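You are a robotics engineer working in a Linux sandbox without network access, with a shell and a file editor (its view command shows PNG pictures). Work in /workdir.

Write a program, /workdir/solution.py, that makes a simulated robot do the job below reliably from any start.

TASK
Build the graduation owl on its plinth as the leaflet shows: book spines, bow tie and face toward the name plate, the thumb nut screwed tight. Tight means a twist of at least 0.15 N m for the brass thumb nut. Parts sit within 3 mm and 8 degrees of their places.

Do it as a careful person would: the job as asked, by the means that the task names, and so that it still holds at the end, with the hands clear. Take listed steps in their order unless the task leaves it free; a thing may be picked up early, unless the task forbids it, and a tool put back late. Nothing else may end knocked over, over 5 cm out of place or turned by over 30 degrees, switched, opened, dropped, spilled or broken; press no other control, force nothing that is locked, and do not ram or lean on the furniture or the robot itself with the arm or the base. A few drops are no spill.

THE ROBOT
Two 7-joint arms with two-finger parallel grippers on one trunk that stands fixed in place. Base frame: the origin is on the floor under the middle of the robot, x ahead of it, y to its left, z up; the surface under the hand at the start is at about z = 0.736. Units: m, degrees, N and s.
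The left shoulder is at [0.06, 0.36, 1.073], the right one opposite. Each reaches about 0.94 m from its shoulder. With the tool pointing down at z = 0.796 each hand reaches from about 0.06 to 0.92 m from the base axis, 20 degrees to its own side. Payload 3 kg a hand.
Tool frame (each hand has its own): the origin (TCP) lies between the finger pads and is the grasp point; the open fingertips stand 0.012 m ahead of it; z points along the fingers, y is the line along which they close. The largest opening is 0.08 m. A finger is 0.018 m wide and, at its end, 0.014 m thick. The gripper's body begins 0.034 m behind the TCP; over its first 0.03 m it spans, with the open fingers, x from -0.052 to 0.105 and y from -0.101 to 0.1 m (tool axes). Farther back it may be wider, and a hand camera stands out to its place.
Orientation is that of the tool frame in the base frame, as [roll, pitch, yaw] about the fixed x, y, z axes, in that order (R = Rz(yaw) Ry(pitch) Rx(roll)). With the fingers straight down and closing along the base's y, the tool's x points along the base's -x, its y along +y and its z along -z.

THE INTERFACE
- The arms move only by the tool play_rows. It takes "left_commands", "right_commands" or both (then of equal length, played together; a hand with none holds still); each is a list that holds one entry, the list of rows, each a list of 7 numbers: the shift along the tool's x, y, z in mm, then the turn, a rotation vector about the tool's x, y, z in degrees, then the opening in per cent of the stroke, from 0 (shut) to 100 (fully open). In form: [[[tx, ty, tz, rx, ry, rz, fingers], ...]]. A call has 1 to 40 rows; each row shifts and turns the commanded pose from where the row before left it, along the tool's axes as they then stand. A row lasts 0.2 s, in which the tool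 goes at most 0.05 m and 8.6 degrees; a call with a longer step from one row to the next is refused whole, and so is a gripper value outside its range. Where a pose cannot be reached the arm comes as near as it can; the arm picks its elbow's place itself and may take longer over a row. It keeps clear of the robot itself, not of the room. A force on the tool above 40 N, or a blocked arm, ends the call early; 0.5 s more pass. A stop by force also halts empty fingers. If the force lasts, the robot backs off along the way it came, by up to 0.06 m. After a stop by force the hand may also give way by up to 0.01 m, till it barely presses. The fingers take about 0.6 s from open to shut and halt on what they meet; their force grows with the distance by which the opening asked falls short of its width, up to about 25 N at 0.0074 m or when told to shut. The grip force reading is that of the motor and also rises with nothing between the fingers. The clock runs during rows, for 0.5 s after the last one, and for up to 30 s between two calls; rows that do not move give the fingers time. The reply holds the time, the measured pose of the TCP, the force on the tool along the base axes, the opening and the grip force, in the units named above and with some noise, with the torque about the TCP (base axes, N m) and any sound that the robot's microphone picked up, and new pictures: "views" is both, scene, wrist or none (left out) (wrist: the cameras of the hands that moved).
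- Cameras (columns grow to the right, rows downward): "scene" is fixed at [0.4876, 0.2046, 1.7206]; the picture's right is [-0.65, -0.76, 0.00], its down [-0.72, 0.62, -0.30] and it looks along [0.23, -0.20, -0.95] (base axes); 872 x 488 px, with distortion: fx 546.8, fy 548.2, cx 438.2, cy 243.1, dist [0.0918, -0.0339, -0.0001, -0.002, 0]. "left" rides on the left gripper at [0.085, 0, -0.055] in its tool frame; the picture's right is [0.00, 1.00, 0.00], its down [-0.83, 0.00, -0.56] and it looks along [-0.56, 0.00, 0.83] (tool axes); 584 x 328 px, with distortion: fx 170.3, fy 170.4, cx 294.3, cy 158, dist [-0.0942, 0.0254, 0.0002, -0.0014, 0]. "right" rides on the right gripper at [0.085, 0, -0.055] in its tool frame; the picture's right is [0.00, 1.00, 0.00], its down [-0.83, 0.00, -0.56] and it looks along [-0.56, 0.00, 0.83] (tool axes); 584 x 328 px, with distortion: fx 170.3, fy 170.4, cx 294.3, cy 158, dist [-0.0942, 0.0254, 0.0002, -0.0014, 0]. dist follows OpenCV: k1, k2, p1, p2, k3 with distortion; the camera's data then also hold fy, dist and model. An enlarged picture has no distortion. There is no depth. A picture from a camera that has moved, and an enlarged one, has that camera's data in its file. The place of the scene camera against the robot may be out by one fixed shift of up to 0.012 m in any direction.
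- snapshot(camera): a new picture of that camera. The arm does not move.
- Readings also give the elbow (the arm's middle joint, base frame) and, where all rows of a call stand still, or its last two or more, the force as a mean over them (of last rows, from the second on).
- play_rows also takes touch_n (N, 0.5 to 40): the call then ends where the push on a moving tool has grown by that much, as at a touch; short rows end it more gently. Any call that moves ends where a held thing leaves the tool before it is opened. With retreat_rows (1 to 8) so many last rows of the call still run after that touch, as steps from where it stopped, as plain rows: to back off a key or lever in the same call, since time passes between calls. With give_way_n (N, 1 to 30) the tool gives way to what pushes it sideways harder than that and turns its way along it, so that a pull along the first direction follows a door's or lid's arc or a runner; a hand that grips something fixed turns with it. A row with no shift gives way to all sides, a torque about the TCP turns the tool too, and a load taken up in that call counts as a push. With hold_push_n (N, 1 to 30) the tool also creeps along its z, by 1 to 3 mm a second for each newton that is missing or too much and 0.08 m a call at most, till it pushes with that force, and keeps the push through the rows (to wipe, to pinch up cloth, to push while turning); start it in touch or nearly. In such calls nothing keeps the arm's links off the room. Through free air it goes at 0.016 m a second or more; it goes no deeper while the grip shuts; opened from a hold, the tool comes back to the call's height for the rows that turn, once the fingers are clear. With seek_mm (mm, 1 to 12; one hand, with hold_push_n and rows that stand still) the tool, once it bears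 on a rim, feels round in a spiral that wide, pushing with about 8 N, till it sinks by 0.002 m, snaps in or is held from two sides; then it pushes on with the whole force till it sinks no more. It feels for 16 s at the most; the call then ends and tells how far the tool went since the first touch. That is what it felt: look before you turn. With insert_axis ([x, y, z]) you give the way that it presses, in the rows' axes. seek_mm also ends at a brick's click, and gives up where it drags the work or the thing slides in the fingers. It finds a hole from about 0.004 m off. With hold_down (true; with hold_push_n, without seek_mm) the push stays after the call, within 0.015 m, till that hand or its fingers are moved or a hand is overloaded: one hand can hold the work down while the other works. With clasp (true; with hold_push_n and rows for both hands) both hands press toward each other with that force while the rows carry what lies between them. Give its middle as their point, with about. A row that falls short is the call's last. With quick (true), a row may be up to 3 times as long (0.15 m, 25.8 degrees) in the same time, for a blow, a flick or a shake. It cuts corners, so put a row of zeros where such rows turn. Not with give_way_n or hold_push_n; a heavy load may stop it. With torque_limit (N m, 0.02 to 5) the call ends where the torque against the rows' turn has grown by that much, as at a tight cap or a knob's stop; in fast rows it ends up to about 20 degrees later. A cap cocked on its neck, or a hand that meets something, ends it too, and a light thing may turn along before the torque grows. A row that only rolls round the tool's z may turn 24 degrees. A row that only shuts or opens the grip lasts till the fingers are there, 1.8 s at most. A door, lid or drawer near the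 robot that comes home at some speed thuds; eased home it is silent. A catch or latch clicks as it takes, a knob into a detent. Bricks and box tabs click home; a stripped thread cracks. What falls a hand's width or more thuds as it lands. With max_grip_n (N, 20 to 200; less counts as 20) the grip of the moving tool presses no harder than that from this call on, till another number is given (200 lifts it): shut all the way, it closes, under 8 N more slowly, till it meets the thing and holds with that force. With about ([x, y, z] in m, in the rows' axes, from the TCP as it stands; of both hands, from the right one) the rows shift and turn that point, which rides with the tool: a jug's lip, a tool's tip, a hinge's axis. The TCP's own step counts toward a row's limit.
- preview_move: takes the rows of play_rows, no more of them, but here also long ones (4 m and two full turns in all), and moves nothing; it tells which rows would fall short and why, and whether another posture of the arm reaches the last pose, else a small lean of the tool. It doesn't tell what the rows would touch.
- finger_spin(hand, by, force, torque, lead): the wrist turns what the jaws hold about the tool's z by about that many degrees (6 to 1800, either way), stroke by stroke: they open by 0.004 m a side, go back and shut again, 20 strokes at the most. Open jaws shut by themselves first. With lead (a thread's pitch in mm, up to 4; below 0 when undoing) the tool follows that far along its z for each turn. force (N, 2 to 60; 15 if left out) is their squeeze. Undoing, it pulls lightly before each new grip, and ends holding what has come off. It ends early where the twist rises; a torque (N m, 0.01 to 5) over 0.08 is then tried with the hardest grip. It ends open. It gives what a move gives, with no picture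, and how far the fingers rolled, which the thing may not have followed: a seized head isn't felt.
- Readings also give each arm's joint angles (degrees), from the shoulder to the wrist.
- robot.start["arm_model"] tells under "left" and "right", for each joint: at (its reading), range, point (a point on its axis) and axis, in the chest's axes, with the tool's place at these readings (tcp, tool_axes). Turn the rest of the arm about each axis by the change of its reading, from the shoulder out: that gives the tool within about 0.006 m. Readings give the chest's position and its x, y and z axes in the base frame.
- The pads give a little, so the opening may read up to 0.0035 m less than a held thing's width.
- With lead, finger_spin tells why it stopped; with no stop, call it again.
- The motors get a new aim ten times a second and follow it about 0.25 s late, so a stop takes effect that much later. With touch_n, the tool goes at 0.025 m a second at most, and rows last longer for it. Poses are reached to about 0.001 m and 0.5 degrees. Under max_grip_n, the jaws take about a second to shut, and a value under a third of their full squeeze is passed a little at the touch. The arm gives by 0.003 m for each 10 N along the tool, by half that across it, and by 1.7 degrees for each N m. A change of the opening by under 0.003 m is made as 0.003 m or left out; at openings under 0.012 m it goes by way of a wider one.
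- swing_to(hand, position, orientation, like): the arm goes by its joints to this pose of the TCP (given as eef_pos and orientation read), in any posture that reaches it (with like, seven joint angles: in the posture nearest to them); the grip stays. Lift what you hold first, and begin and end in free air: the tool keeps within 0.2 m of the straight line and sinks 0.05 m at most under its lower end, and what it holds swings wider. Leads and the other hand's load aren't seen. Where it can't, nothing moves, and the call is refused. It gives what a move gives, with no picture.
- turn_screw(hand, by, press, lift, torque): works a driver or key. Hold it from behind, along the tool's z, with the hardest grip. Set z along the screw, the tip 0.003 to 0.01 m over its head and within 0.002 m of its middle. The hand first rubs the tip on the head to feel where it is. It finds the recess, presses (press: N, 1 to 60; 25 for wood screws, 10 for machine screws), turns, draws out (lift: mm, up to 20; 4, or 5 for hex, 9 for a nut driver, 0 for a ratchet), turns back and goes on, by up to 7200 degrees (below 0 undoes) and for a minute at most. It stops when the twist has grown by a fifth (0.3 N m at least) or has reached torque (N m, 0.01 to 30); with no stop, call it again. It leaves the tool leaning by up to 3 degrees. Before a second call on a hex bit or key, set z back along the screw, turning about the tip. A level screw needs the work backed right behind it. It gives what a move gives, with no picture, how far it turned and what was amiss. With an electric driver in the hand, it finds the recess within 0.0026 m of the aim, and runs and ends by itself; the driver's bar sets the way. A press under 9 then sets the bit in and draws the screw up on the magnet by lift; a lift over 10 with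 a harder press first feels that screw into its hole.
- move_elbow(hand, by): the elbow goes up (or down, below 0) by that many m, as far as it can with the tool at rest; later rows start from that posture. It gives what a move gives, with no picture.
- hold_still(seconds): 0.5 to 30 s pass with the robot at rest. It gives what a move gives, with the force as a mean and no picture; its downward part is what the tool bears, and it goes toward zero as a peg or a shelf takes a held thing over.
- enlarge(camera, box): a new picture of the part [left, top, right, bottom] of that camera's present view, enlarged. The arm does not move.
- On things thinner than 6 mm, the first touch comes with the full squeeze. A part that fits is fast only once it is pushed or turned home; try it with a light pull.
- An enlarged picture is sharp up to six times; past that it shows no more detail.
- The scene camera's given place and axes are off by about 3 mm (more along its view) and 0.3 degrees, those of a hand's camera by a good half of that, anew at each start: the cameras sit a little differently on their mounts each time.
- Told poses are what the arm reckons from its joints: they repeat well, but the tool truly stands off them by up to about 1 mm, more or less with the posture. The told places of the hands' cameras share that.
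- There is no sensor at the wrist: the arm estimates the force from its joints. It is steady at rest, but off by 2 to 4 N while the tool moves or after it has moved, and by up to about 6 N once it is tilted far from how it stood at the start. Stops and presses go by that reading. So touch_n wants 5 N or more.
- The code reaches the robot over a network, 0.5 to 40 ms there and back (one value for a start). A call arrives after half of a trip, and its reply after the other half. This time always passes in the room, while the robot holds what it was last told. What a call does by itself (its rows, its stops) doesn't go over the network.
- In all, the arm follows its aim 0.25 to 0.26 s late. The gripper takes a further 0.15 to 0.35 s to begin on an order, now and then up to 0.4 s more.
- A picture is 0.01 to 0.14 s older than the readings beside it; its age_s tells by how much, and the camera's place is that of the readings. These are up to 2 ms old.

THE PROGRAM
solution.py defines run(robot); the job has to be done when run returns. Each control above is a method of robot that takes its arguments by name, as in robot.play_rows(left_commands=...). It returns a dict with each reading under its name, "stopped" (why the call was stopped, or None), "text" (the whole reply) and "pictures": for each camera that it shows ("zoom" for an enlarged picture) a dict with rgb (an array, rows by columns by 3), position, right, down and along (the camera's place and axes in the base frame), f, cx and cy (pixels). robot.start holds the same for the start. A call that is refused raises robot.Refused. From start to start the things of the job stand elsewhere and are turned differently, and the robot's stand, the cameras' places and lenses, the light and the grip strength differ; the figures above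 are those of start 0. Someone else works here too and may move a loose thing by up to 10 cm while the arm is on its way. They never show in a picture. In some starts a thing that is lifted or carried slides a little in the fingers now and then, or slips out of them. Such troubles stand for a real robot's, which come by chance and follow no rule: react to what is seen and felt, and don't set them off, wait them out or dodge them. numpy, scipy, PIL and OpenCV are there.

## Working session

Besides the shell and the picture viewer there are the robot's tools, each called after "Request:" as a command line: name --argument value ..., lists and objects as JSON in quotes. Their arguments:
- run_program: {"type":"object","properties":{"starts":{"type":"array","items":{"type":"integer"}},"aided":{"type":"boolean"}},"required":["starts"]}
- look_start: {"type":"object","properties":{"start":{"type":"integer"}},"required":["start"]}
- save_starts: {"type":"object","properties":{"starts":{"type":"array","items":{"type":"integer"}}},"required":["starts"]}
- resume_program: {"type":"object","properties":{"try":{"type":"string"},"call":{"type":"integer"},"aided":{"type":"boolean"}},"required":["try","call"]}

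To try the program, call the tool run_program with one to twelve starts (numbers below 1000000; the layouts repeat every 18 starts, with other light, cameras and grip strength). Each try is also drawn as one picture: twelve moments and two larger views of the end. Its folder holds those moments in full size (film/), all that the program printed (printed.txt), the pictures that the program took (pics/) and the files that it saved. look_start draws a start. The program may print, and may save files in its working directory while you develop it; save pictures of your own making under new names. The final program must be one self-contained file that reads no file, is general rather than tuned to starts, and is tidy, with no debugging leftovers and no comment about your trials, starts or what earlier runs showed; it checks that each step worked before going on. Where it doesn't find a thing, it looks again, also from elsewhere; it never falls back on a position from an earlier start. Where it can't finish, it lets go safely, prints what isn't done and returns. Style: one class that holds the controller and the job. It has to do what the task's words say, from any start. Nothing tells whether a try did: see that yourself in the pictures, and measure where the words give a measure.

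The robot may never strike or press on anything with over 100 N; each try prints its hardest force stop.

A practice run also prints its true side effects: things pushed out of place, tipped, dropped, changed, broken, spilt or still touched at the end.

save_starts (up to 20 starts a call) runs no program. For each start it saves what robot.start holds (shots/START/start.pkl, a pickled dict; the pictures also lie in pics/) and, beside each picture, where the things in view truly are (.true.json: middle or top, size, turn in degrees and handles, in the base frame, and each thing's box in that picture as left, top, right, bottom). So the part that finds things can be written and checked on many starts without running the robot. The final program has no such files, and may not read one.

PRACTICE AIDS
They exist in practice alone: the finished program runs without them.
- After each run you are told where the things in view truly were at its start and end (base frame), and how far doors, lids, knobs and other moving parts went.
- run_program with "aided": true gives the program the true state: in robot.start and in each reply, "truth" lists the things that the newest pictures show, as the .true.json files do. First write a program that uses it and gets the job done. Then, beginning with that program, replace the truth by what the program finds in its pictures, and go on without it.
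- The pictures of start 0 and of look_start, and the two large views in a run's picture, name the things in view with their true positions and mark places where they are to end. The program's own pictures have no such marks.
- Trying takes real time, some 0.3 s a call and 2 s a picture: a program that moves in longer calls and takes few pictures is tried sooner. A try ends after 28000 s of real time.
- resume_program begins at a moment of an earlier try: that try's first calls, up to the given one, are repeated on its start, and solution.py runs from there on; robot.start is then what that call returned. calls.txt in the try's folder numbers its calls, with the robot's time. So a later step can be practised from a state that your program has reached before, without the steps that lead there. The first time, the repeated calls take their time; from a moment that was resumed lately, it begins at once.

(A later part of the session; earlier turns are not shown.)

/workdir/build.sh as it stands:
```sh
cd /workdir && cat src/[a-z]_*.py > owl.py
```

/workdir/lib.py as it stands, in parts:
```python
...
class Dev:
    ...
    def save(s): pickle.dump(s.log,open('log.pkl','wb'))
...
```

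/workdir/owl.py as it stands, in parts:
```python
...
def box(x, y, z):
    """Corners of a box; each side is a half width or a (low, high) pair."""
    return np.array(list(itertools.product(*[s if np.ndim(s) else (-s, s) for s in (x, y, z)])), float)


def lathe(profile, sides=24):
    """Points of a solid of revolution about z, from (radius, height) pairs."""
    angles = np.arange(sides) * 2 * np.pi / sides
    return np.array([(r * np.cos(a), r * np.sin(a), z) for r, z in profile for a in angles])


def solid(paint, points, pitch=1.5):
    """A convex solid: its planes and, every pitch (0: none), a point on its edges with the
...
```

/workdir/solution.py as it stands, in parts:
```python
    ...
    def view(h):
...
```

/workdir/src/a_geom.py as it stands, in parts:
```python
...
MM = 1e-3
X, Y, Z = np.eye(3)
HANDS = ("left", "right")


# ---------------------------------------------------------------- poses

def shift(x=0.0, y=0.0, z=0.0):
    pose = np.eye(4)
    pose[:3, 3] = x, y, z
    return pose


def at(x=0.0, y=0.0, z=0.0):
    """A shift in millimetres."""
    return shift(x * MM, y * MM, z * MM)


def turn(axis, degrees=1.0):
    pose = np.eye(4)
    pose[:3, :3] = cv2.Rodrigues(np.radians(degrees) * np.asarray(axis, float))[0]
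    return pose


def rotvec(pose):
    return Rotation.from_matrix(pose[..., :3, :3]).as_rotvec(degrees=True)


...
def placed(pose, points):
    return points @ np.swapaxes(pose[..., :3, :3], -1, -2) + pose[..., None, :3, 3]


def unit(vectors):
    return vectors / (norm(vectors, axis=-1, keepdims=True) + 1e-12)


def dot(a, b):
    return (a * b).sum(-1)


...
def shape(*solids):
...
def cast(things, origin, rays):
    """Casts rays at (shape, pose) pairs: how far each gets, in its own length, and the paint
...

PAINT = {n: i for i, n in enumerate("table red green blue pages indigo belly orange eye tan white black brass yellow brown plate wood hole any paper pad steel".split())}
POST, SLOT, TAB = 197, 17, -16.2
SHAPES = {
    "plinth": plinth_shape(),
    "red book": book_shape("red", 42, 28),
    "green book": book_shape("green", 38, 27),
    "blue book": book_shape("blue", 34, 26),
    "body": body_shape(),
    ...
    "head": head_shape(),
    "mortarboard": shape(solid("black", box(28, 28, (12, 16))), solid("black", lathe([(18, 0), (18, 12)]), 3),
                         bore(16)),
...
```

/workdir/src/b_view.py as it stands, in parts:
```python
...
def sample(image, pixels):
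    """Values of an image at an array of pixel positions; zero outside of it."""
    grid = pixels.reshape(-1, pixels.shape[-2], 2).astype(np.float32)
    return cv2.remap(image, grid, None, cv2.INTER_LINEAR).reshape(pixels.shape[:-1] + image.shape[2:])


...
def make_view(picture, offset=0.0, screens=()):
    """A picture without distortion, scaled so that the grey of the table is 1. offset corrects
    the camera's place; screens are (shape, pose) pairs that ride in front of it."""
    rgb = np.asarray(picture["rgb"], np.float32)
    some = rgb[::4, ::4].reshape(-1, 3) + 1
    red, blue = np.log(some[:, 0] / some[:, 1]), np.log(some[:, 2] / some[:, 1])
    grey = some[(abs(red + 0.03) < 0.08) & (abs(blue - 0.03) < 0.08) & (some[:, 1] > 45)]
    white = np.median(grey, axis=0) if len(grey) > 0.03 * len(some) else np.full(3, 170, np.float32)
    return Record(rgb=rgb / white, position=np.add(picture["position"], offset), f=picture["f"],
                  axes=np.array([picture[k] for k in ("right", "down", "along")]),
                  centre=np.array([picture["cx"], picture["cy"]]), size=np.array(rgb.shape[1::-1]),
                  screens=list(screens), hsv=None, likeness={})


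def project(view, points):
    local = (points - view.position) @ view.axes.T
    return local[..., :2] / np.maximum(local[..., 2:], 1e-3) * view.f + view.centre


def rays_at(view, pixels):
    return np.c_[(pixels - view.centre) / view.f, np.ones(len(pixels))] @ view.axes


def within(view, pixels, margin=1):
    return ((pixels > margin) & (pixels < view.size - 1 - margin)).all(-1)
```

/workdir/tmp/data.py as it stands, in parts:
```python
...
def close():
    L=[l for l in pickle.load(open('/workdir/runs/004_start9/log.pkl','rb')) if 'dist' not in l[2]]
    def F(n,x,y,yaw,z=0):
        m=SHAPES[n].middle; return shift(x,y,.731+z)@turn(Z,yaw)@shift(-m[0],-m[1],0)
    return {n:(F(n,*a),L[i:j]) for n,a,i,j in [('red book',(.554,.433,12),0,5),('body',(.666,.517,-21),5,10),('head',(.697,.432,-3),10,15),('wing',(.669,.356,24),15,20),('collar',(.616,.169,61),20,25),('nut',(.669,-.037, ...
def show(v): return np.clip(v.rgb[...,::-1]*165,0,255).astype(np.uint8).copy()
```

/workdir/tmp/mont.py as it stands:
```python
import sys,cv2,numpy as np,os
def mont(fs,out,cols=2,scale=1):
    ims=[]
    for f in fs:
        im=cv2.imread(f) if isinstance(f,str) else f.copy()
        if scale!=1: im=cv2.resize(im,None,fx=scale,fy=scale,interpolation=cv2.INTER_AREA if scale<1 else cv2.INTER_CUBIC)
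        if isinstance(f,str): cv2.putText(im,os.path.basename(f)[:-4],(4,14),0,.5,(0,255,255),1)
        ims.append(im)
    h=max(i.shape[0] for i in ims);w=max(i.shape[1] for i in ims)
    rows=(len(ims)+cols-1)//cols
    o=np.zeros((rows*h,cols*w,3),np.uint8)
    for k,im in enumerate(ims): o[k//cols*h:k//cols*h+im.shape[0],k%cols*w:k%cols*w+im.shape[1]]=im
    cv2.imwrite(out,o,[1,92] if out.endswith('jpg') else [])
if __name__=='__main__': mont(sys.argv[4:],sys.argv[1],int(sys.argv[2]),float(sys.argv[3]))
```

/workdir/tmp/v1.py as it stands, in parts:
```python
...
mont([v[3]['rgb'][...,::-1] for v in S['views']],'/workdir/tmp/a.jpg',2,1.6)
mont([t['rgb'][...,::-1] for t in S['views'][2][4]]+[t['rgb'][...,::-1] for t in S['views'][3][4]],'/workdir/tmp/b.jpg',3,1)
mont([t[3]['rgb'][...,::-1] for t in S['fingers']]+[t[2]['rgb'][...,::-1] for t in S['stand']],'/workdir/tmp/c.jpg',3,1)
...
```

View /workdir/tmp/a.jpg

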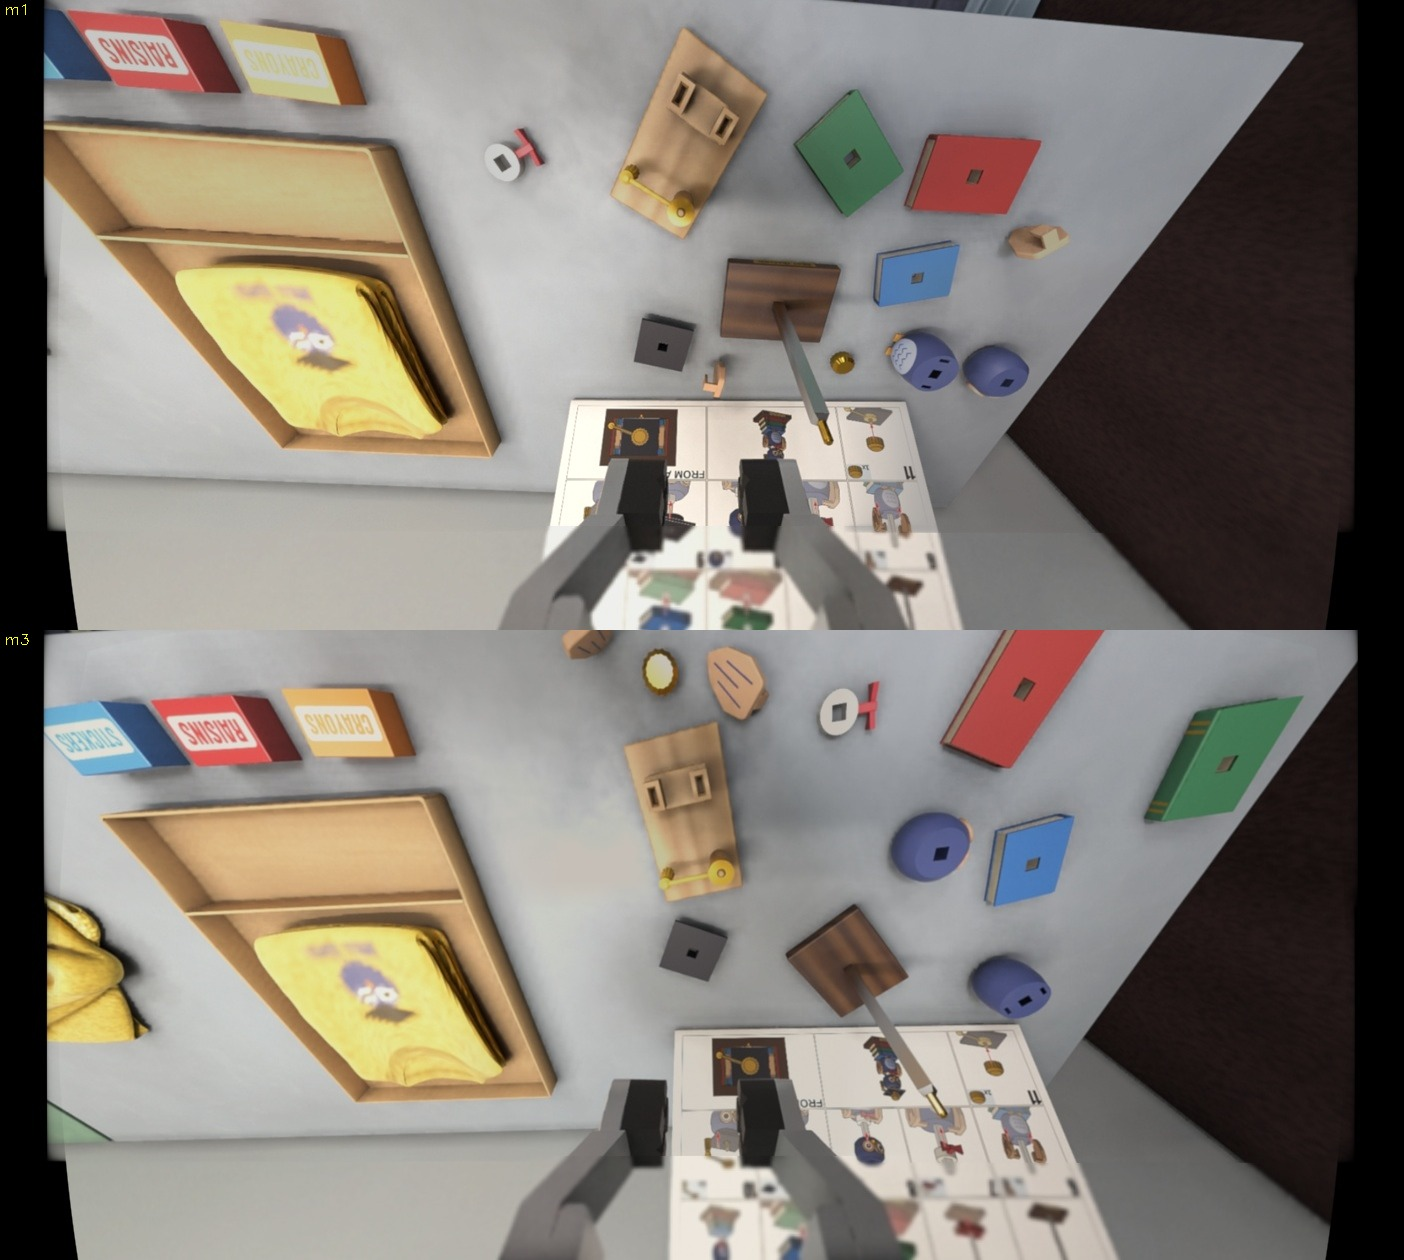

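```bash
cd /workdir/src && python - <<'E'
s=open('a_geom.py').read()
a=s.index('PAINT = {');b=s.index('SHAPES = {')
s=s[:a]+s[b:]
s=s.replace('''HANDS = ("left", "right")
''','''HANDS = ("left", "right")
POST, SLOT, TAB = 197, 17, -16.2  # top of the post; a slot from the post; a tab from its wing

# Hue and its spread, least and most saturation, least and most brightness (the table's is 1).
COLOURS = {
    "red": (1, 9, 0.35, 1, 0.1, 9), "green": (136, 16, 0.22, 0.8, 0.1, 9),
    "blue": (214, 8, 0.33, 0.9, 0.1, 9), "pages": (40, 14, 0.12, 0.33, 0.15, 9),
    "indigo": (233, 9, 0.25, 0.6, 0.08, 9), "belly": (229, 14, 0.1, 0.24, 0.4, 9),
    "orange": (31, 7, 0.5, 0.9, 0.2, 9), "eye": (27, 16, 0.1, 0.5, 0.05, 9),
    "tan": (26, 6, 0.24, 0.55, 0.2, 9), "white": (40, 999, 0, 0.13, 0.6, 9),
    "black": (0, 999, 0, 0.22, 0.14, 0.58), "brass": (40, 8, 0.58, 1, 0.08, 9),
    "yellow": (43, 10, 0.52, 1, 0.2, 9), "brown": (20, 8, 0.17, 0.58, 0.12, 0.95),
    "plate": (41, 7, 0.35, 0.9, 0.12, 9), "wood": (31, 6, 0.28, 0.66, 0.3, 9),
    "paper": (30, 35, 0.035, 0.16, 0.85, 9), "pad": (0, 999, 0, 0.3, 0, 0.45),
    "steel": (0, 999, 0, 0.15, 0.45, 9), "table": (0, 999, 0, 0.1, 0.5, 9),
    "hole": (0, 1, 9, 9, 9, 9), "any": (0, 1, 9, 9, 9, 9),
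}
PAINT = {name: number for number, name in enumerate(COLOURS)}
PALETTE = np.array(list(COLOURS.values()), np.float32)
''')
open('a_geom.py','w').write(s)
E
cat > c_see.py <<'E'


def likeness(rgb, paint):
    """How well colours agree with a paint, from 0 to 1."""
    hue, saturation, value = np.moveaxis(cv2.cvtColor(rgb, cv2.COLOR_RGB2HSV), -1, 0)
    middle, spread, pale, rich, dark, bright = np.moveaxis(PALETTE[paint], -1, 0)
    slack = np.minimum.reduce([1 - abs((hue - middle + 180) % 360 - 180) / spread,
                               (saturation - pale) / (0.01 + 0.25 * pale) + (pale == 0),
                               (rich - saturation) / (0.03 + 0.12 * rich) + (rich == 1),
                               (value - dark) / (0.03 + 0.2 * dark), (bright - value) / (0.2 * bright)])
    return np.clip(0.5 + slack, 0, 1)


def paint_map(view, paint):
    if paint not in view.maps:
        view.maps[paint] = likeness(view.rgb, paint)
    return view.maps[paint]


def unscreened(view):
    """1 where a view shows the room, 0 where it shows nothing or the robot's own hand."""
    if "open" not in view.maps:
        mask = (view.rgb.max(-1) > 0).astype(np.uint8)
        for form, pose in view.screens:
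            for piece in form.solids:
                outline = np.clip(project(view, placed(pose, piece.corners)), -1e4, 1e4)
                cv2.fillConvexPoly(mask, cv2.convexHull(outline.astype(np.int32)), 0)
        view.maps["open"] = cv2.erode(mask, np.ones((5, 5))).astype(np.float32)
    return view.maps["open"]


# ---------------------------------------------------------------- finding and measuring

def colour_score(form, pose, view, moves=np.zeros((1, 3)), others=(), cells=26):
    """Compares a shape's paints with a view, at each of some small moves. Gives the area that
    agrees less the area that does not, for each move, and the area in sight."""
    middle = placed(pose, form.middle[None])
    depth = (middle[0] - view.position) @ view.axes[2]
    if depth < 0.03:
        return np.zeros(len(moves)), 0.0
    outline = np.clip(project(view, placed(pose, form.corners)), -0.2 * view.size, 1.2 * view.size)
    cell = max(np.sqrt(np.prod(np.ptp(outline, axis=0))) / cells, 0.7)
    low, high = outline.min(0) - 2.5 * cell, outline.max(0) + 3 * cell
    pixels = np.stack(np.meshgrid(*[np.arange(a, b, cell) for a, b in zip(low, high)]), -1)
    rays = rays_at(view, pixels.reshape(-1, 2))
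    reach, paint, _ = cast([(form, pose)], view.position, rays)
    clear = cast(others, view.position, rays)[0] >= reach
    paint, clear = paint.reshape(pixels.shape[:2]), clear.reshape(pixels.shape[:2])
    around = ndimage.binary_dilation(paint >= 0, iterations=3) & ~ndimage.binary_dilation(paint >= 0)
    slides = (project(view, middle + moves) - project(view, middle))[:, None]
    main, score, area = form.solids[0].paint, np.zeros(len(moves)), 0.0
    for colour in np.unique(paint):
        chosen = clear & (around if colour < 0 else paint == colour)
        if colour == PAINT["any"] or not chosen.any():
            continue
        spots = pixels[chosen] + slides
        seen = sample(unscreened(view), spots)
        if colour < 0:
            score -= (seen * sample(paint_map(view, main), spots)).sum(1)
            continue
        area += seen.sum(1).mean()
        if colour == PAINT["hole"]:
            score += 2 * (seen * (1 - 2 * sample(paint_map(view, main), spots))).sum(1)
        else:
            score += (seen * (2 * sample(paint_map(view, colour), spots) - 1)).sum(1)
    size = (cell / view.f) ** 2 * depth ** 3 / norm(middle[0] - view.position)
    return score * size, area * size


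def agreement(form, pose, views, others=(), cells=26):
    """colour_score summed over views."""
    pairs = [colour_score(form, pose, view, others=others, cells=cells) for view in views]
    return sum(score[0] for score, _ in pairs), sum(area for _, area in pairs) + 1e-9


def sweep(form, poses, views, span, others=()):
    """Slides each pose over the table to where the colours agree best; best first."""
    steps = np.linspace(-span, span, 11)
    moves = np.array([(x, y, 0) for x in steps for y in steps])
    found, areas = [], []
    for pose in poses:
        pairs = [colour_score(form, pose, view, moves, others, 18) for view in views]
        score = sum(s for s, _ in pairs)
        areas.append(sum(a for _, a in pairs))
        found.append((score.max(), shift(*moves[score.argmax()]) @ pose))
    return sorted(((s / (np.mean(areas) + 1e-9), p) for s, p in found), key=lambda pair: -pair[0])


def visible_edges(form, pose, view, others, most=350):
    """Points on those edges of a shape that a view should show, their normals in the picture
    and the paints on their two sides."""
    points = placed(pose, form.rim[:, 0])
    along, first, second = (form.rim[:, k] @ pose[:3, :3].T for k in (1, 2, 3))
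    rays = unit(points - view.position)
    a, b = dot(first, rays), dot(second, rays)
    shown = (a * b < 0) | ((dot(first, second) < 0.8) & (np.maximum(a, b) < -0.05))
    keep = np.flatnonzero(shown & within(view, project(view, points), 4))
    keep = keep[::len(keep) // most + 1]
    points, along = points[keep], along[keep]
    pixels = project(view, points)
    across = unit(project(view, points + along * MM) - pixels)[:, ::-1] * (1, -1)
    depth = (points - view.position) @ view.axes[2]
    aside = across * (view.f * MM / depth)[:, None]
    rays = rays_at(view, np.vstack([pixels - 0.25 * aside, pixels + 0.25 * aside, pixels]))
    reach, paint, normal = (np.split(v, 3) for v in cast([(form, pose)], view.position, rays))
    rays = rays_at(view, np.vstack([pixels - 1.2 * aside, pixels + 1.2 * aside]))
    front = np.minimum(*np.split(cast([*others, *view.screens], view.position, rays)[0], 2))
    step = abs(np.minimum(reach[0], 9) - np.minimum(reach[1], 9)) > 2.5 * MM
    keep = ((reach[2] > depth - 0.4 * MM) & (front > depth - 4 * MM)
            & ((paint[0] != paint[1]) | (dot(normal[0], normal[1]) < 0.9) | step))
    return points[keep], across[keep], paint[0][keep], paint[1][keep]


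def edge_marks(form, pose, view, others, reach):
    """Looks across each visible edge for steps in the picture. Gives, a row for each point:
    how the point moves with the pose, where the steps lie (both in pixels), how well each
    step suits the edge, and the pixels to a metre."""
    points, across, before, after = visible_edges(form, pose, view, others)
    if len(points) < 6:
        return None
    local = (points - view.position) @ view.axes.T
    scale, pixels = view.f / local[:, 2], project(view, points)
    half = int(min(reach * np.median(scale), 60)) + 7
    line = pixels[:, None] + np.arange(-half, half + 1)[:, None] * across[:, None]
    sideways = across[:, None, ::-1] * (1, -1)
    rgb = sum(sample(view.rgb, line + k * sideways) for k in (-1.5, 0, 1.5)) / 3
    smooth = ndimage.gaussian_filter1d(rgb, 1.0, axis=1)
    slope = ndimage.gaussian_filter1d(rgb, 1.0, axis=1, order=1)
    steep, contrast = norm(slope, axis=-1), norm(slope / (smooth + 0.15), axis=-1)
    known = [((p >= 0) & (p < PAINT["hole"]))[:, None] for p in (before, after)]
    first, second = likeness(rgb, before[:, None]), likeness(rgb, after[:, None])
    suits = ((0.25 + 0.75 * np.where(known[0], first, 1 - second)[:, :-6])
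             * (0.25 + 0.75 * np.where(known[1], second, 1 - first)[:, 6:]))
    left, mid, right = steep[:, 2:-4], steep[:, 3:-3], steep[:, 4:-2]
    crisp = contrast[:, 3:-3] ** 2 / (contrast[:, 3:-3] ** 2 + 0.05 ** 2)
    worth = suits * crisp * (mid > left) * (mid >= right) * within(view, line[:, 3:-3], 3)
    where = np.arange(3 - half, half - 2) + np.clip((right - left) / (4 * mid - 2 * left - 2 * right + 1e-9), -1, 1)
    best = np.argsort(-worth, axis=1)[:, :4]
    push = scale[:, None] * np.c_[across, -dot(across, local[:, :2]) / local[:, 2]] @ view.axes
    lever = np.cross(points - placed(pose, form.middle[None]), push)
    return np.c_[push, lever], np.take_along_axis(where, best, 1), np.take_along_axis(worth, best, 1), scale


def fit(form, pose, views, slack, others=(), reach=4 * MM):
    """Moves a shape till its edges lie on those of the views. slack is how far it is expected to
    be off: along (mm) and about (degrees) the base's axes. Gives the pose and the share of
    the edges that were found."""
    start, share = pose, 0.0
    stiffness = np.diag(1 / np.r_[np.multiply(slack[:3], MM), np.radians(slack[3:])] ** 2)
    for reach in (reach, max(reach / 2.5, 1.2 * MM), 0.8 * MM):
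        marks = [m for m in (edge_marks(form, pose, view, others, reach) for view in views) if m]
        if not marks:
            return pose, 0.0
        rates, where, worth, scale = (np.concatenate(column) for column in zip(*marks))
        middle = placed(pose, form.middle[None])[0]
        off = np.r_[middle - placed(start, form.middle[None])[0], np.radians(rotvec(pose @ inv(start)))]
        step, noise = np.zeros(6), np.hypot(0.8, 0.25 * MM * scale)
        for width in np.geomspace(0.6 * reach, 0.1 * MM, 10):
            blur = np.hypot(noise, width * scale)
            odds = worth * np.exp(-0.5 * ((where - (rates @ step)[:, None]) / blur[:, None]) ** 2)
            total = odds.sum(1) + 1e-9
            weight = total / (total + 0.3) / (blur * noise) * min(1, 40 * len(marks) / len(scale))
            step = np.linalg.solve(rates.T * weight @ rates + stiffness,
                                   rates.T @ (weight * dot(odds, where) / total) - stiffness @ off)
        pose = shift(*(middle + step[:3])) @ turn(np.degrees(step[3:])) @ shift(*-middle) @ pose
        share = odds.max(1).mean()
    return pose, share
E
sed -i 's/screens=list(screens), hsv=None, likeness={})/screens=list(screens), maps={})/' b_view.py
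cd /workdir && sh build.sh && cat >> tmp/data.py <<'E'
def draw(v,items,others=(),im=None,crop=False,s=1):
    im=show(v) if im is None else im
    if s!=1: im=cv2.resize(im,None,fx=s,fy=s,interpolation=cv2.INTER_CUBIC)
    for form,pose in items:
        p=visible_edges(form,pose,v,others,2000)[0]
        for u in (project(v,p)+.5)*s-.5: cv2.circle(im,tuple(np.round(u*16).astype(int)),6,(0,255,0),-1,cv2.LINE_AA,4)
    if crop:
        q=project(v,placed(pose,form.corners))*s;c=(q.min(0)+q.max(0))/2
        im=cv2.getRectSubPix(im,(crop,crop),tuple(np.round(c)+.5))
    return im
def dif(a,b):
    return np.r_[(a[:3,3]-b[:3,3])*1000,rotvec(a@inv(b))]
E
cat > tmp/f1.py <<'E'
from data import *
from scipy.optimize import least_squares
C=close()
# estimate the camera offset of this run from multi-view consistency
def views(L,off): return [make_view(l[2],l[1][:3,:3]@off) for l in L]
off=np.zeros(3)
P={n:C[n][0] for n in C}
print({n:[l[0] for l in C[n][1]][0] for n in C})
for it in range(3):
    H=np.eye(3)*1e5;g=np.zeros(3)
    for n in ('red book','mortarboard','plinth','collar'):
        V=views(C[n][1],off);P[n],q=fit(SHAPES[n],P[n],V,(5,5,5,.3,.3,5))
        A=[];b=[]
        for v,l in zip(V,C[n][1]):
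            m=edge_marks(SHAPES[n],P[n],v,(),.002)
            if not m: continue
            r,w,wo,s=m;od=wo*np.exp(-.5*(w/s[:,None]/(.001/(it+1)))**2);k=od.argmax(1);i=np.arange(len(k));W=np.sqrt(od[i,k])/s*3000
            A.append(np.c_[r,-r[:,:3]@l[1][:3,:3]]*W[:,None]);b.append(w[i,k]*W)
        A=np.vstack(A);b=np.concatenate(b);Q=np.linalg.qr(A[:,:6])[0];B=A[:,6:]-Q@(Q.T@A[:,6:]);H+=B.T@B;g+=B.T@b
    off+=np.linalg.solve(H,g);print(off*1000)
np.save('/workdir/tmp/off.npy',off)
ims=[]
for n,(T,L) in C.items():
    V=views(L,off);t=time.time();p,q=fit(SHAPES[n],T,V,(5,5,1,.3,.3,5))
    print(n,dif(p,T),round(q,2),round(time.time()-t,2))
    for v in V[:5]:
        p1,q1=fit(SHAPES[n],p,[v],(3,3,.1,.1,.1,.3));ims.append(draw(v,[(SHAPES[n],p1)],crop=380,s=1.3))
    if len(V)<5: ims.append(ims[-1]*0)
mont(ims[:20],'/workdir/tmp/a.jpg',5);mont(ims[20:],'/workdir/tmp/b.jpg',5)
E
cd tmp && time python f1.py
```

```text
{'red book': 'left', 'body': 'left', 'head': 'left', 'wing': 'left', 'collar': 'left', 'nut': 'right', 'tassel': 'right', 'mortarboard': 'right', 'plinth': 'left'}
[ 0.29  0.43 -1.36]
[ 0.48  0.55 -1.79]
[ 0.56  0.58 -1.97]
red book [ 1.24  0.69 -0.15  0.19  0.01 -0.33] 0.7 0.03
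body [ 0.25 -0.22  0.27  0.08 -0.09  0.2 ] 0.45 0.04
head [ 1.09  0.19  0.02  0.   -0.11  0.69] 0.5 0.03
wing [ 0.23 -0.21  1.04  0.19 -0.29 -0.68] 0.47 0.04
collar [-0.08  0.42  0.12  0.13  0.35 -0.51] 0.5 0.03
nut [-0.73 -0.76 -0.77 -0.14 -0.13  2.25] 0.46 0.03
tassel [ 0.06  0.52 -1.14 -0.25  0.07  0.01] 0.48 0.04
mortarboard [ 0.18  0.22 -1.56 -0.16  0.12  0.08] 0.51 0.02
plinth [ 0.8  -1.05 -0.01 -0.12 -0.08 -0.14] 0.59 0.06
real	0m2.044s
user	0m2.710s
sys	0m0.136s
```

View /workdir/tmp/a.jpg

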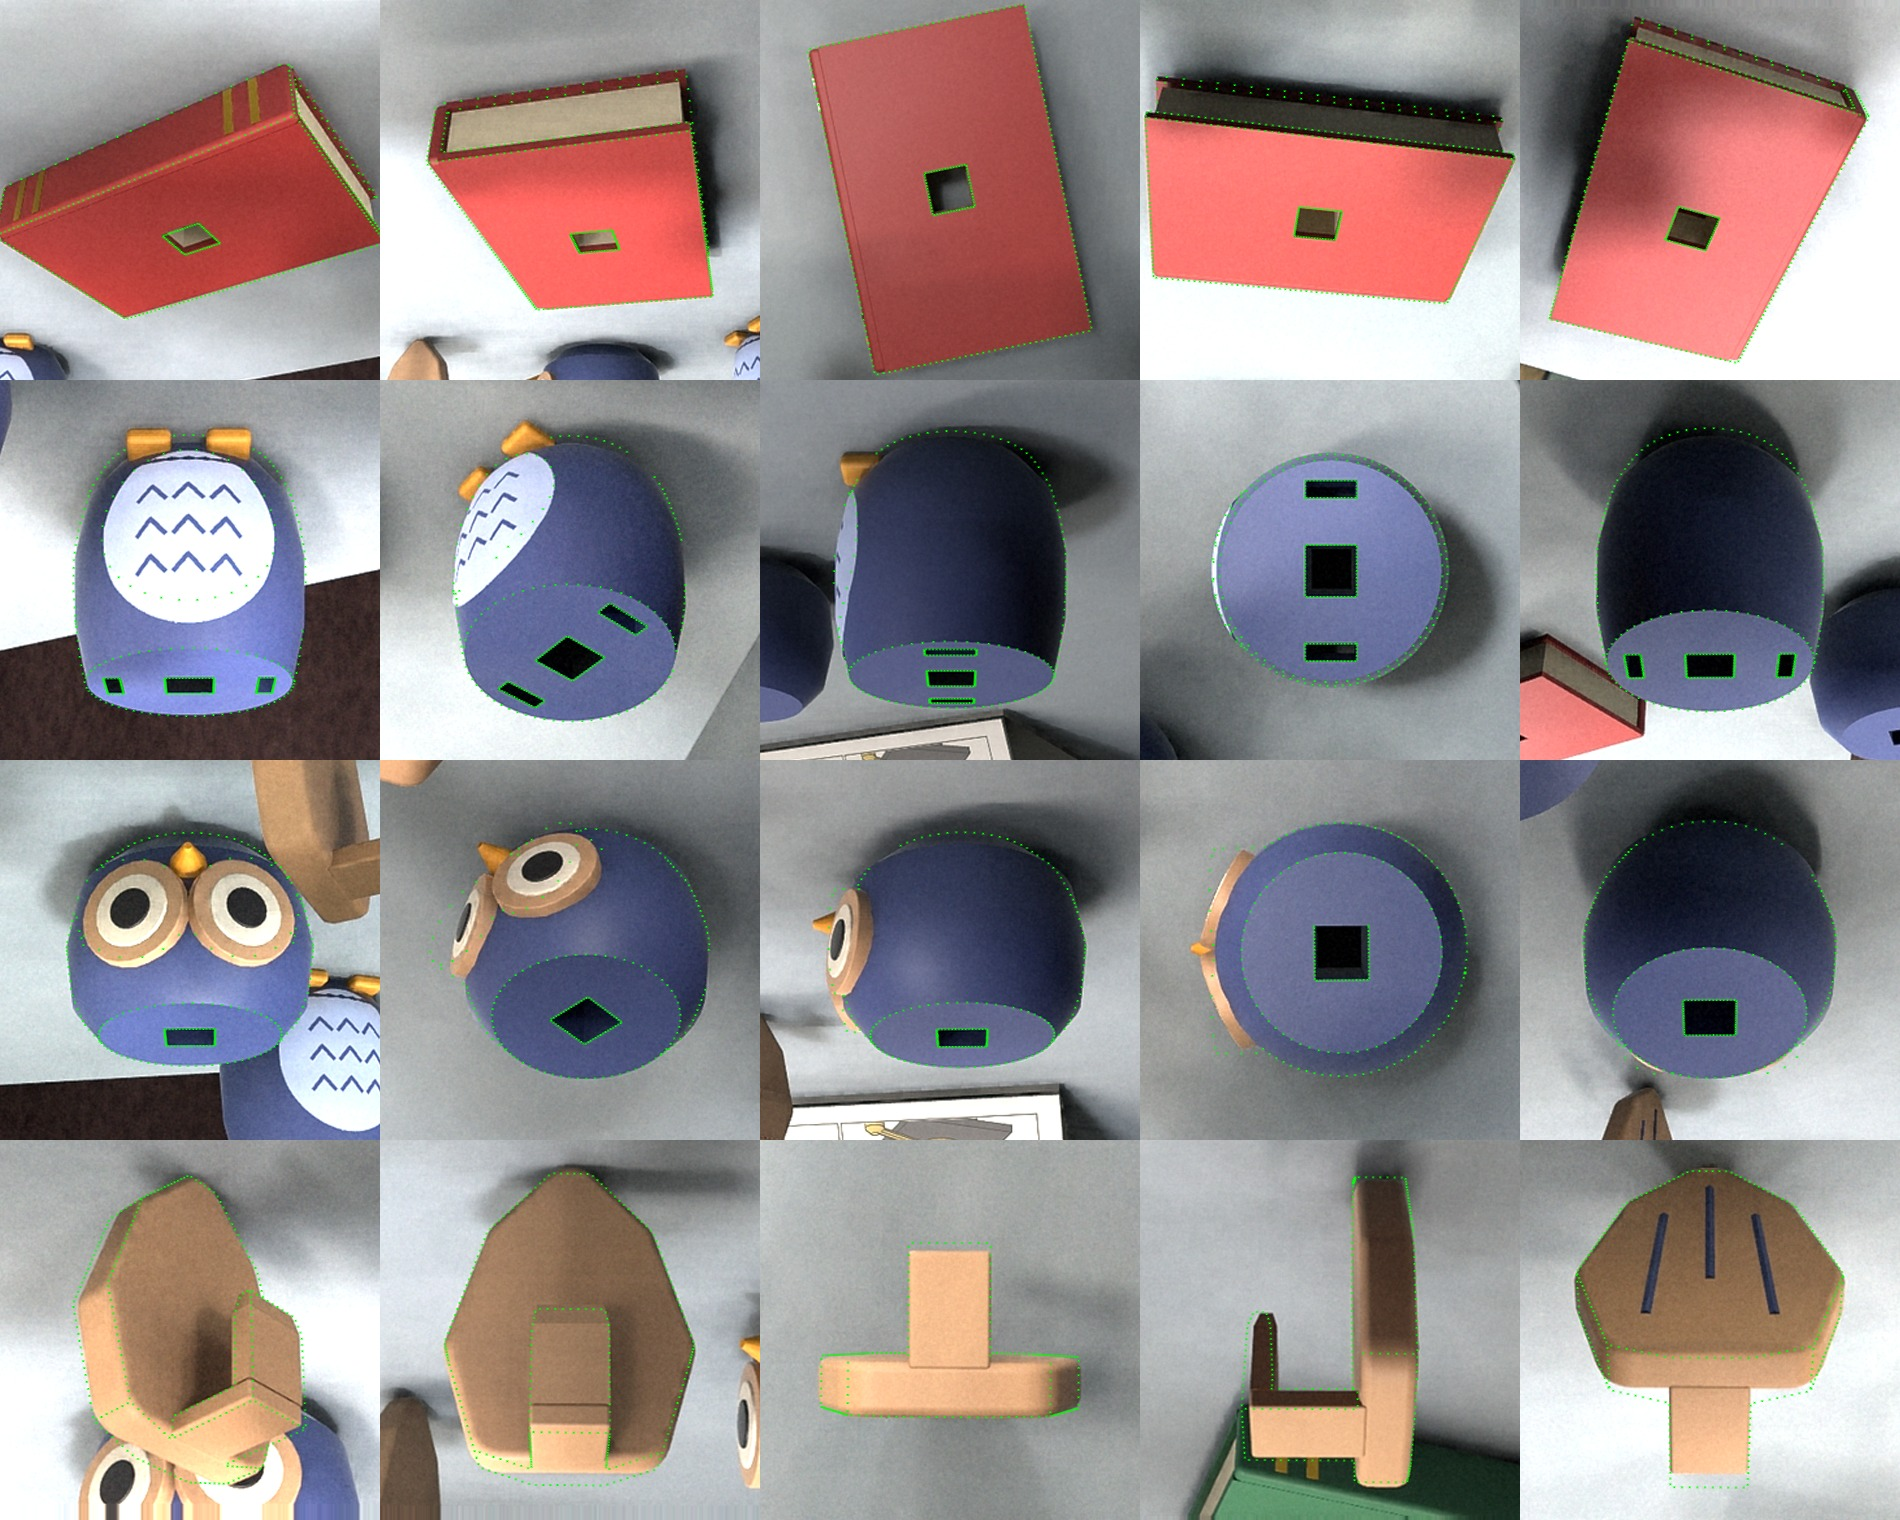

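View /workdir/tmp/b.jpg

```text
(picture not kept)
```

```bash
cd /workdir/tmp && cat > dims.py <<'E'
from data import *
from scipy.spatial import cKDTree
import owl
def fitdims(build,par,groups,free=None,iters=5,slack=(5,5,.3,.2,.2,5),psig=1.0,reach0=2.,vs=.35):
    """groups: list of [pose, views]; every view gets its own small shift"""
    free=free or list(par); par=dict(par)
    for it in range(iters):
        form=build(**par); n=len(free); H=np.eye(n)/psig**2; g=np.zeros(n)
        def key(f): return np.c_[f.rim[:,0]*1000,(f.rim[:,2]+f.rim[:,3])*6]
        tree0=cKDTree(form.rim[:,0]);D=[]
        for k in free:
            f2=build(**{**par,k:par[k]+.03}); j=cKDTree(key(f2)).query(key(form))[1]
            d=f2.rim[j,0]-form.rim[:,0]; d-=f2.rim[j,1]*dot(d,f2.rim[j,1])[:,None]; d/=.03; d[norm(d,axis=1)>.004]=0; D.append(d)
        D=np.array(D); sig=max(reach0/1.7**it,.25)*MM; qs=[]
        for G in groups:
            if it==0: G.append(G[0].copy()); G[0]=fit(form,G[0],G[1],slack)[0]; G.append([v.position.copy() for v in G[1]])
            P=G[0];nv=len(G[1]);A=[];b=[]
            for iv,v in enumerate(G[1]):
                m=edge_marks(form,P,v,(),sig*2)
                if not m: continue
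                pts=visible_edges(form,P,v,())[0]; idx=tree0.query(placed(inv(P),pts))[1]
                r,w,wo,s=m;od=wo*np.exp(-.5*(w/np.hypot(.7,s*sig)[:,None])**2);k=od.argmax(1);i=np.arange(len(k));W=np.sqrt(od[i,k])/np.hypot(1,s*.3*MM);qs.append(od[i,k].mean())
                Jv=np.zeros((len(k),3*nv));Jv[:,3*iv:3*iv+3]=-r[:,:3]*MM
                A.append(np.c_[np.einsum('kij,ij->ik',D[:,idx]@P[:3,:3].T,r[:,:3]),r*np.r_[[MM]*3,[np.pi/180]*3],Jv]*W[:,None]);b.append(w[i,k]*W)
            A=np.vstack(A);b=np.concatenate(b);HH=A.T@A;gg=A.T@b
            pr=1/np.r_[slack,[vs]*3*nv]**2; cur=np.r_[dif(P,G[2]),np.ravel([(v.position-p0)*1000 for v,p0 in zip(G[1],G[3])])]
            HH[n:,n:]+=np.diag(pr);gg[n:]-=pr*cur;K=inv(HH[n:,n:]);H+=HH[:n,:n]-HH[:n,n:]@K@HH[n:,:n];g+=gg[:n]-HH[:n,n:]@K@gg[n:]
            G[4:]=[(K,HH[n:,:n],gg[n:])]
        d=np.linalg.solve(H,g)
        for k,x in zip(free,d): par[k]+=x
        for G in groups:
            K,B,gg=G[4];e=K@(gg-B@d);mid=placed(G[0],form.middle[None])[0]
            G[0]=shift(*(mid+e[:3]*MM))@turn(e[3:6])@shift(*-mid)@G[0]
            for iv,v in enumerate(G[1]): v.position=v.position+e[6+3*iv:9+3*iv]*MM
    sd=np.sqrt(np.diag(inv(H)))
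    print(' '.join(f'{k}={par[k]:.2f}'+('?' if s>.3 else '') for k,s in zip(free,sd)),'q',round(np.mean(qs),2),'pose',dif(groups[0][0],groups[0][2]))
    return build(**par)
E
cat > f2.py <<'E'
from dims import *
C=close()
def camoff(names):
    off=np.zeros(3);P={n:C[n][0] for n in C}
    for it in range(5):
        H=np.eye(3)*1e5;g=np.zeros(3)
        for n in names:
            V=[make_view(l[2],l[1][:3,:3]@off) for l in C[n][1]];P[n],q=fit(SHAPES[n],P[n],V,(5,5,5,.3,.3,5));A=[];b=[]
            for v,l in zip(V,C[n][1]):
                m=edge_marks(SHAPES[n],P[n],v,(),.002)
                if not m: continue
                r,w,wo,s=m;od=wo*np.exp(-.5*(w/s[:,None]/(.001/(it+1)))**2);k=od.argmax(1);i=np.arange(len(k));W=np.sqrt(od[i,k])/s*3000
                A.append(np.c_[r,-r[:,:3]@l[1][:3,:3]]*W[:,None]);b.append(w[i,k]*W)
            A=np.vstack(A);b=np.concatenate(b);Q=np.linalg.qr(A[:,:6])[0];B=A[:,6:]-Q@(Q.T@A[:,6:]);H+=B.T@B;g+=B.T@b
        off+=np.linalg.solve(H,g)
    print(off*1000,[dif(P[n],C[n][0])[2].round(2) for n in names]);return off
OFF={'left':camoff(['red book','plinth','collar','body','head']),'right':camoff(['tassel','mortarboard','nut'])}
def wing(t,c,y0,z0,y1,z1,y2,z2,y3,z3,y4,z4,bw,bx,b0,b1,tx0,tx1,tz,tz2,ty,tt):
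    o=np.array([(y0,z0),(y1,z1),(y2,z2),(y3,z3),(y4,z4)]);o=np.vstack([o,o[::-1]*(-1,1)])
    inner=(o-(0,23))*(1-c/17.5,1-c/23)+(0,23)
    plate=[(s*x,y,z) for s in (1,-1) for x,oo in ((t-c,o),(t,inner)) for y,z in oo]
    m=(tx0+tx1)/2
    return shape(solid('tan',plate,.7),solid('tan',box((bx,-t),bw,(b0,b1)),.7),solid('tan',np.vstack([box((tx0,tx1),bw,(tz2,b0)),box((m-tt,m+tt),ty,(tz,tz))]),.7))
def body(r0,r1,r2,r3,r4,r5,h,s,sw,sl,hw,bx,bz,bh,bo):
    profile=[(r0,0),(r1,7),(r2,16),(r3,26),(r4,40),(r5,h)];radii,heights=np.transpose(profile)
    x,z=(lathe([(1,0),(.7,0),(.35,0)],16)[:,:2]*(bx,bh)+(0,bz)).T
    belly=np.c_[x,-np.sqrt((np.interp(z,heights,radii)+bo)**2-x**2),z]
    return shape(solid('indigo',lathe(profile,32),1.5),solid('belly',belly,2),solid('hole',box(hw,hw,(0,h+.05)),.7),*[solid('hole',box(sw,sl,(50,h+.05))+s*k*X,.7) for k in(1,-1)],*[solid("orange", box(4.5, (-27, -18), (0, 5)) + 8.5 * side * X, 0) for side in (1, -1)])
def head(r0,r1,r2,r3,r4,r5,h,hw,er,ea,ed,ez):
    eye=lathe([(er,-ed+7),(er,-ed)],16)[:,[0,2,1]]
    return shape(solid('indigo',lathe([(r0,0),(r1,6),(r2,14),(r3,24),(r4,33),(r5,h)],32)),solid('hole',box(hw,hw,(0,h+.05)),.7),*[solid('eye',placed(turn(Z,ea*s),eye)+ez*Z,1.5) for s in(1,-1)])
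def collar(r,h,hw,sw,sy,s0,s1,y0,y1,x1,z0,z1,z2,z3):
    loop=np.vstack([box((sw,sw),(y0,y1),(z2,z3)),box((x1,x1),(y0,y1),(z0,z1))])
    return shape(solid('white',lathe([(r,0),(r,h)],32)),solid('hole',box(hw,hw,(0,h+.05)),.7),solid('red',box(sw,(sy,-13.5),(s0,s1)),1),*[solid('red',loop*(s,1,1),1) for s in(1,-1)])
def nut(r0,r1,z1,r2,h): return shape(solid('brass',lathe([(r0,0),(r1,z1),(r2,h)]),1))
def tassel(r,h,hr,ar,az,kx,kr,kz,fr,fz):
    return shape(solid('brass',lathe([(r,0),(r,h)]),1),solid('any',lathe([(hr,0),(hr,h+.05)],16),1),solid('yellow',lathe([(ar,10),(ar,44)],12)[:,[2,1,0]]+az*Z),
      solid('yellow',lathe([(3,-5),(kr,kz),(1.5,5)],12)+kx*X,1.5),solid('yellow',lathe([(fr,fz),(fr+.4,-9),(3,-5)],12)+kx*X,2))
def board(w,z0,h,r,hw): return shape(solid('black',box(w,w,(z0,h))),solid('black',lathe([(r,0),(r,z0)]),2),solid('hole',box(hw,hw,(0,h+.05)),.7))
def book(x,y,h,c,c0,sp,hw): return shape(solid('red',box(x,y,(h-c,h))),solid('red',box(x,y,(0,c0)),2),solid('red',box(x,(-y,sp-y),(c0,h-c))),solid('pages',box(x-1.5,(sp-y,y-1.5),(c0,h-c)),0),solid('hole',box(hw,hw,(0,h+.05)),.7))
def plinth(x,y,h,p,z1,z2,p2,r,z3,r2,z4): return shape(solid('brown',box(x,y,(0,h)),3),solid("plate", box(30, (-43, -42), (1.5, 12)), 0),solid('any',box(p,p,(h,z1)),3),solid('any',np.vstack([box(p,p,(z1,z1)),box(p2,p2,(z2,z2))]),.7),solid('brass',lathe([(r,z2),(r,z3),(r2,z4)],16),.5))
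J={'wing':(wing,dict(t=3.5,c=.7,y0=2.5,z0=0,y1=12.2,z1=10,y2=17.6,z2=28,y3=12.5,z3=43,y4=4,z4=46,bw=5,bx=-17.5,b0=40,b1=43,tx0=-17.5,tx1=-14.5,tz=28,tz2=31,ty=4.5,tt=.8)),
'body':(body,dict(r0=21,r1=24.7,r2=26.9,r3=27.4,r4=26,r5=23.3,h=52,s=17,sw=1.8,sl=5.4,hw=5.4,bx=18.5,bz=25.5,bh=19.5,bo=.7)),
'head':(head,dict(r0=19,r1=24,r2=27.3,r3=27.7,r4=25,r5=20,h=40,hw=5.4,er=11,ea=23,ed=29,ez=22)),
'collar':(collar,dict(r=14,h=12,hw=5.4,sw=3,sy=-28,s0=3,s1=9,y0=-27.5,y1=-23.5,x1=14,z0=0,z1=12,z2=4,z3=8)),
'nut':(nut,dict(r0=12,r1=12.2,z1=10,r2=8.7,h=15)),'tassel':(tassel,dict(r=10.5,h=6,hr=3.3,ar=1.8,az=3,kx=47,kr=5,kz=1,fr=5,fz=-26)),
'mortarboard':(board,dict(w=28,z0=12,h=16,r=19,hw=5.4)),'red book':(book,dict(x=42,y=28,h=16,c=2.3,c0=2.3,sp=3,hw=5.4)),
'plinth':(plinth,dict(x=55,y=42.5,h=14,p=5,z1=176,z2=180,p2=3,r=3,z3=195.5,r2=1.85,z4=197))}
ims=[]
for n,(b,p) in J.items():
    G=[C[n][0].copy(),[make_view(l[2],l[1][:3,:3]@OFF[l[0]]) for l in C[n][1]]]
    print(n,end=': ');f=fitdims(b,p,[G],iters=7,reach0=1.2)
    if n in('wing','head'): ims+=[draw(v,[(f,G[0])],crop=380,s=1.3) for v in G[1]]
    if n=='plinth': ims+=[draw(v,[(f,G[0])])[:,100:480] for v in G[1][::2]]
mont(ims,'/workdir/tmp/a.jpg',5)
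pickle.dump(OFF,open('off.pkl','wb'))
E
time python f2.py
```

```text
[ 0.66  0.65 -2.28] [np.float64(-0.04), np.float64(0.1), np.float64(0.22), np.float64(0.38), np.float64(0.13)]
[-0.43  0.21 -0.95] [np.float64(-1.02), np.float64(-1.29), np.float64(-0.57)]
wing: t=3.42 c=0.75 y0=2.06 z0=0.30? y1=11.88 z1=10.39? y2=17.92 z2=29.47? y3=13.26 z3=45.29 y4=7.72? z4=46.53 bw=5.12 bx=-17.07 b0=43.71? b1=44.02 tx0=-17.00 tx1=-14.00 tz=29.55? tz2=32.53? ty=4.38 tt=0.90 q 0.55 pose [ 0.21 -0.15  0.02  0.14 -0.15 -0.74]
body: r0=20.06 r1=24.89 r2=26.77 r3=27.48 r4=26.30 r5=23.11 h=52.24 s=17.04 sw=1.80 sl=5.29 hw=5.30 bx=18.84 bz=25.93? bh=21.62 bo=0.54 q 0.62 pose [ 0.29 -0.37 -0.03 -0.05 -0.07  0.17]
head: r0=15.62? r1=25.43 r2=27.40 r3=27.45 r4=26.02 r5=20.11 h=39.92 hw=5.30 er=11.51 ea=24.07 ed=28.25 ez=21.88 q 0.61 pose [ 1.11  0.29  0.14 -0.03 -0.02  0.13]
collar: r=13.61 h=12.05 hw=5.36 sw=2.87 sy=-28.46 s0=3.49 s1=8.76 y0=-27.53 y1=-23.72 x1=13.93 z0=0.33 z1=11.82 z2=3.98? z3=8.19 q 0.67 pose [-0.04  0.45  0.12 -0.02 -0.01 -0.47]
nut: r0=12.51 r1=12.40 z1=10.74 r2=8.93 h=14.69 q 0.63 pose [-0.55 -0.45 -0.26  0.01 -0.15  6.1 ]
tassel: r=10.37 h=5.97 hr=3.50 ar=1.96 az=2.97 kx=46.39 kr=5.11 kz=3.03 fr=5.16 fz=-26.06 q 0.65 pose [ 0.13 -0.02 -0.59 -0.13 -0.02 -0.16]
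mortarboard: w=27.78 z0=10.78? h=14.74? r=19.18? hw=5.23 q 0.75 pose [ 0.44  0.02  0.01 -0.14 -0.01  0.12]
red book: x=42.16 y=27.83 h=16.07 c=2.01 c0=1.82? sp=2.64? hw=5.33 q 0.74 pose [ 1.35  0.72 -0.05 -0.06 -0.12 -0.31]
plinth: x=54.62 y=41.83 h=14.30 p=5.04 z1=176.37 z2=180.42 p2=2.77 r=2.94 z3=195.99? r2=2.03 z4=197.45 q 0.71 pose [ 0.76 -0.91 -0.33 -0.02 -0.07 -0.09]
real	0m17.064s
user	0m21.415s
sys	0m0.124s
```

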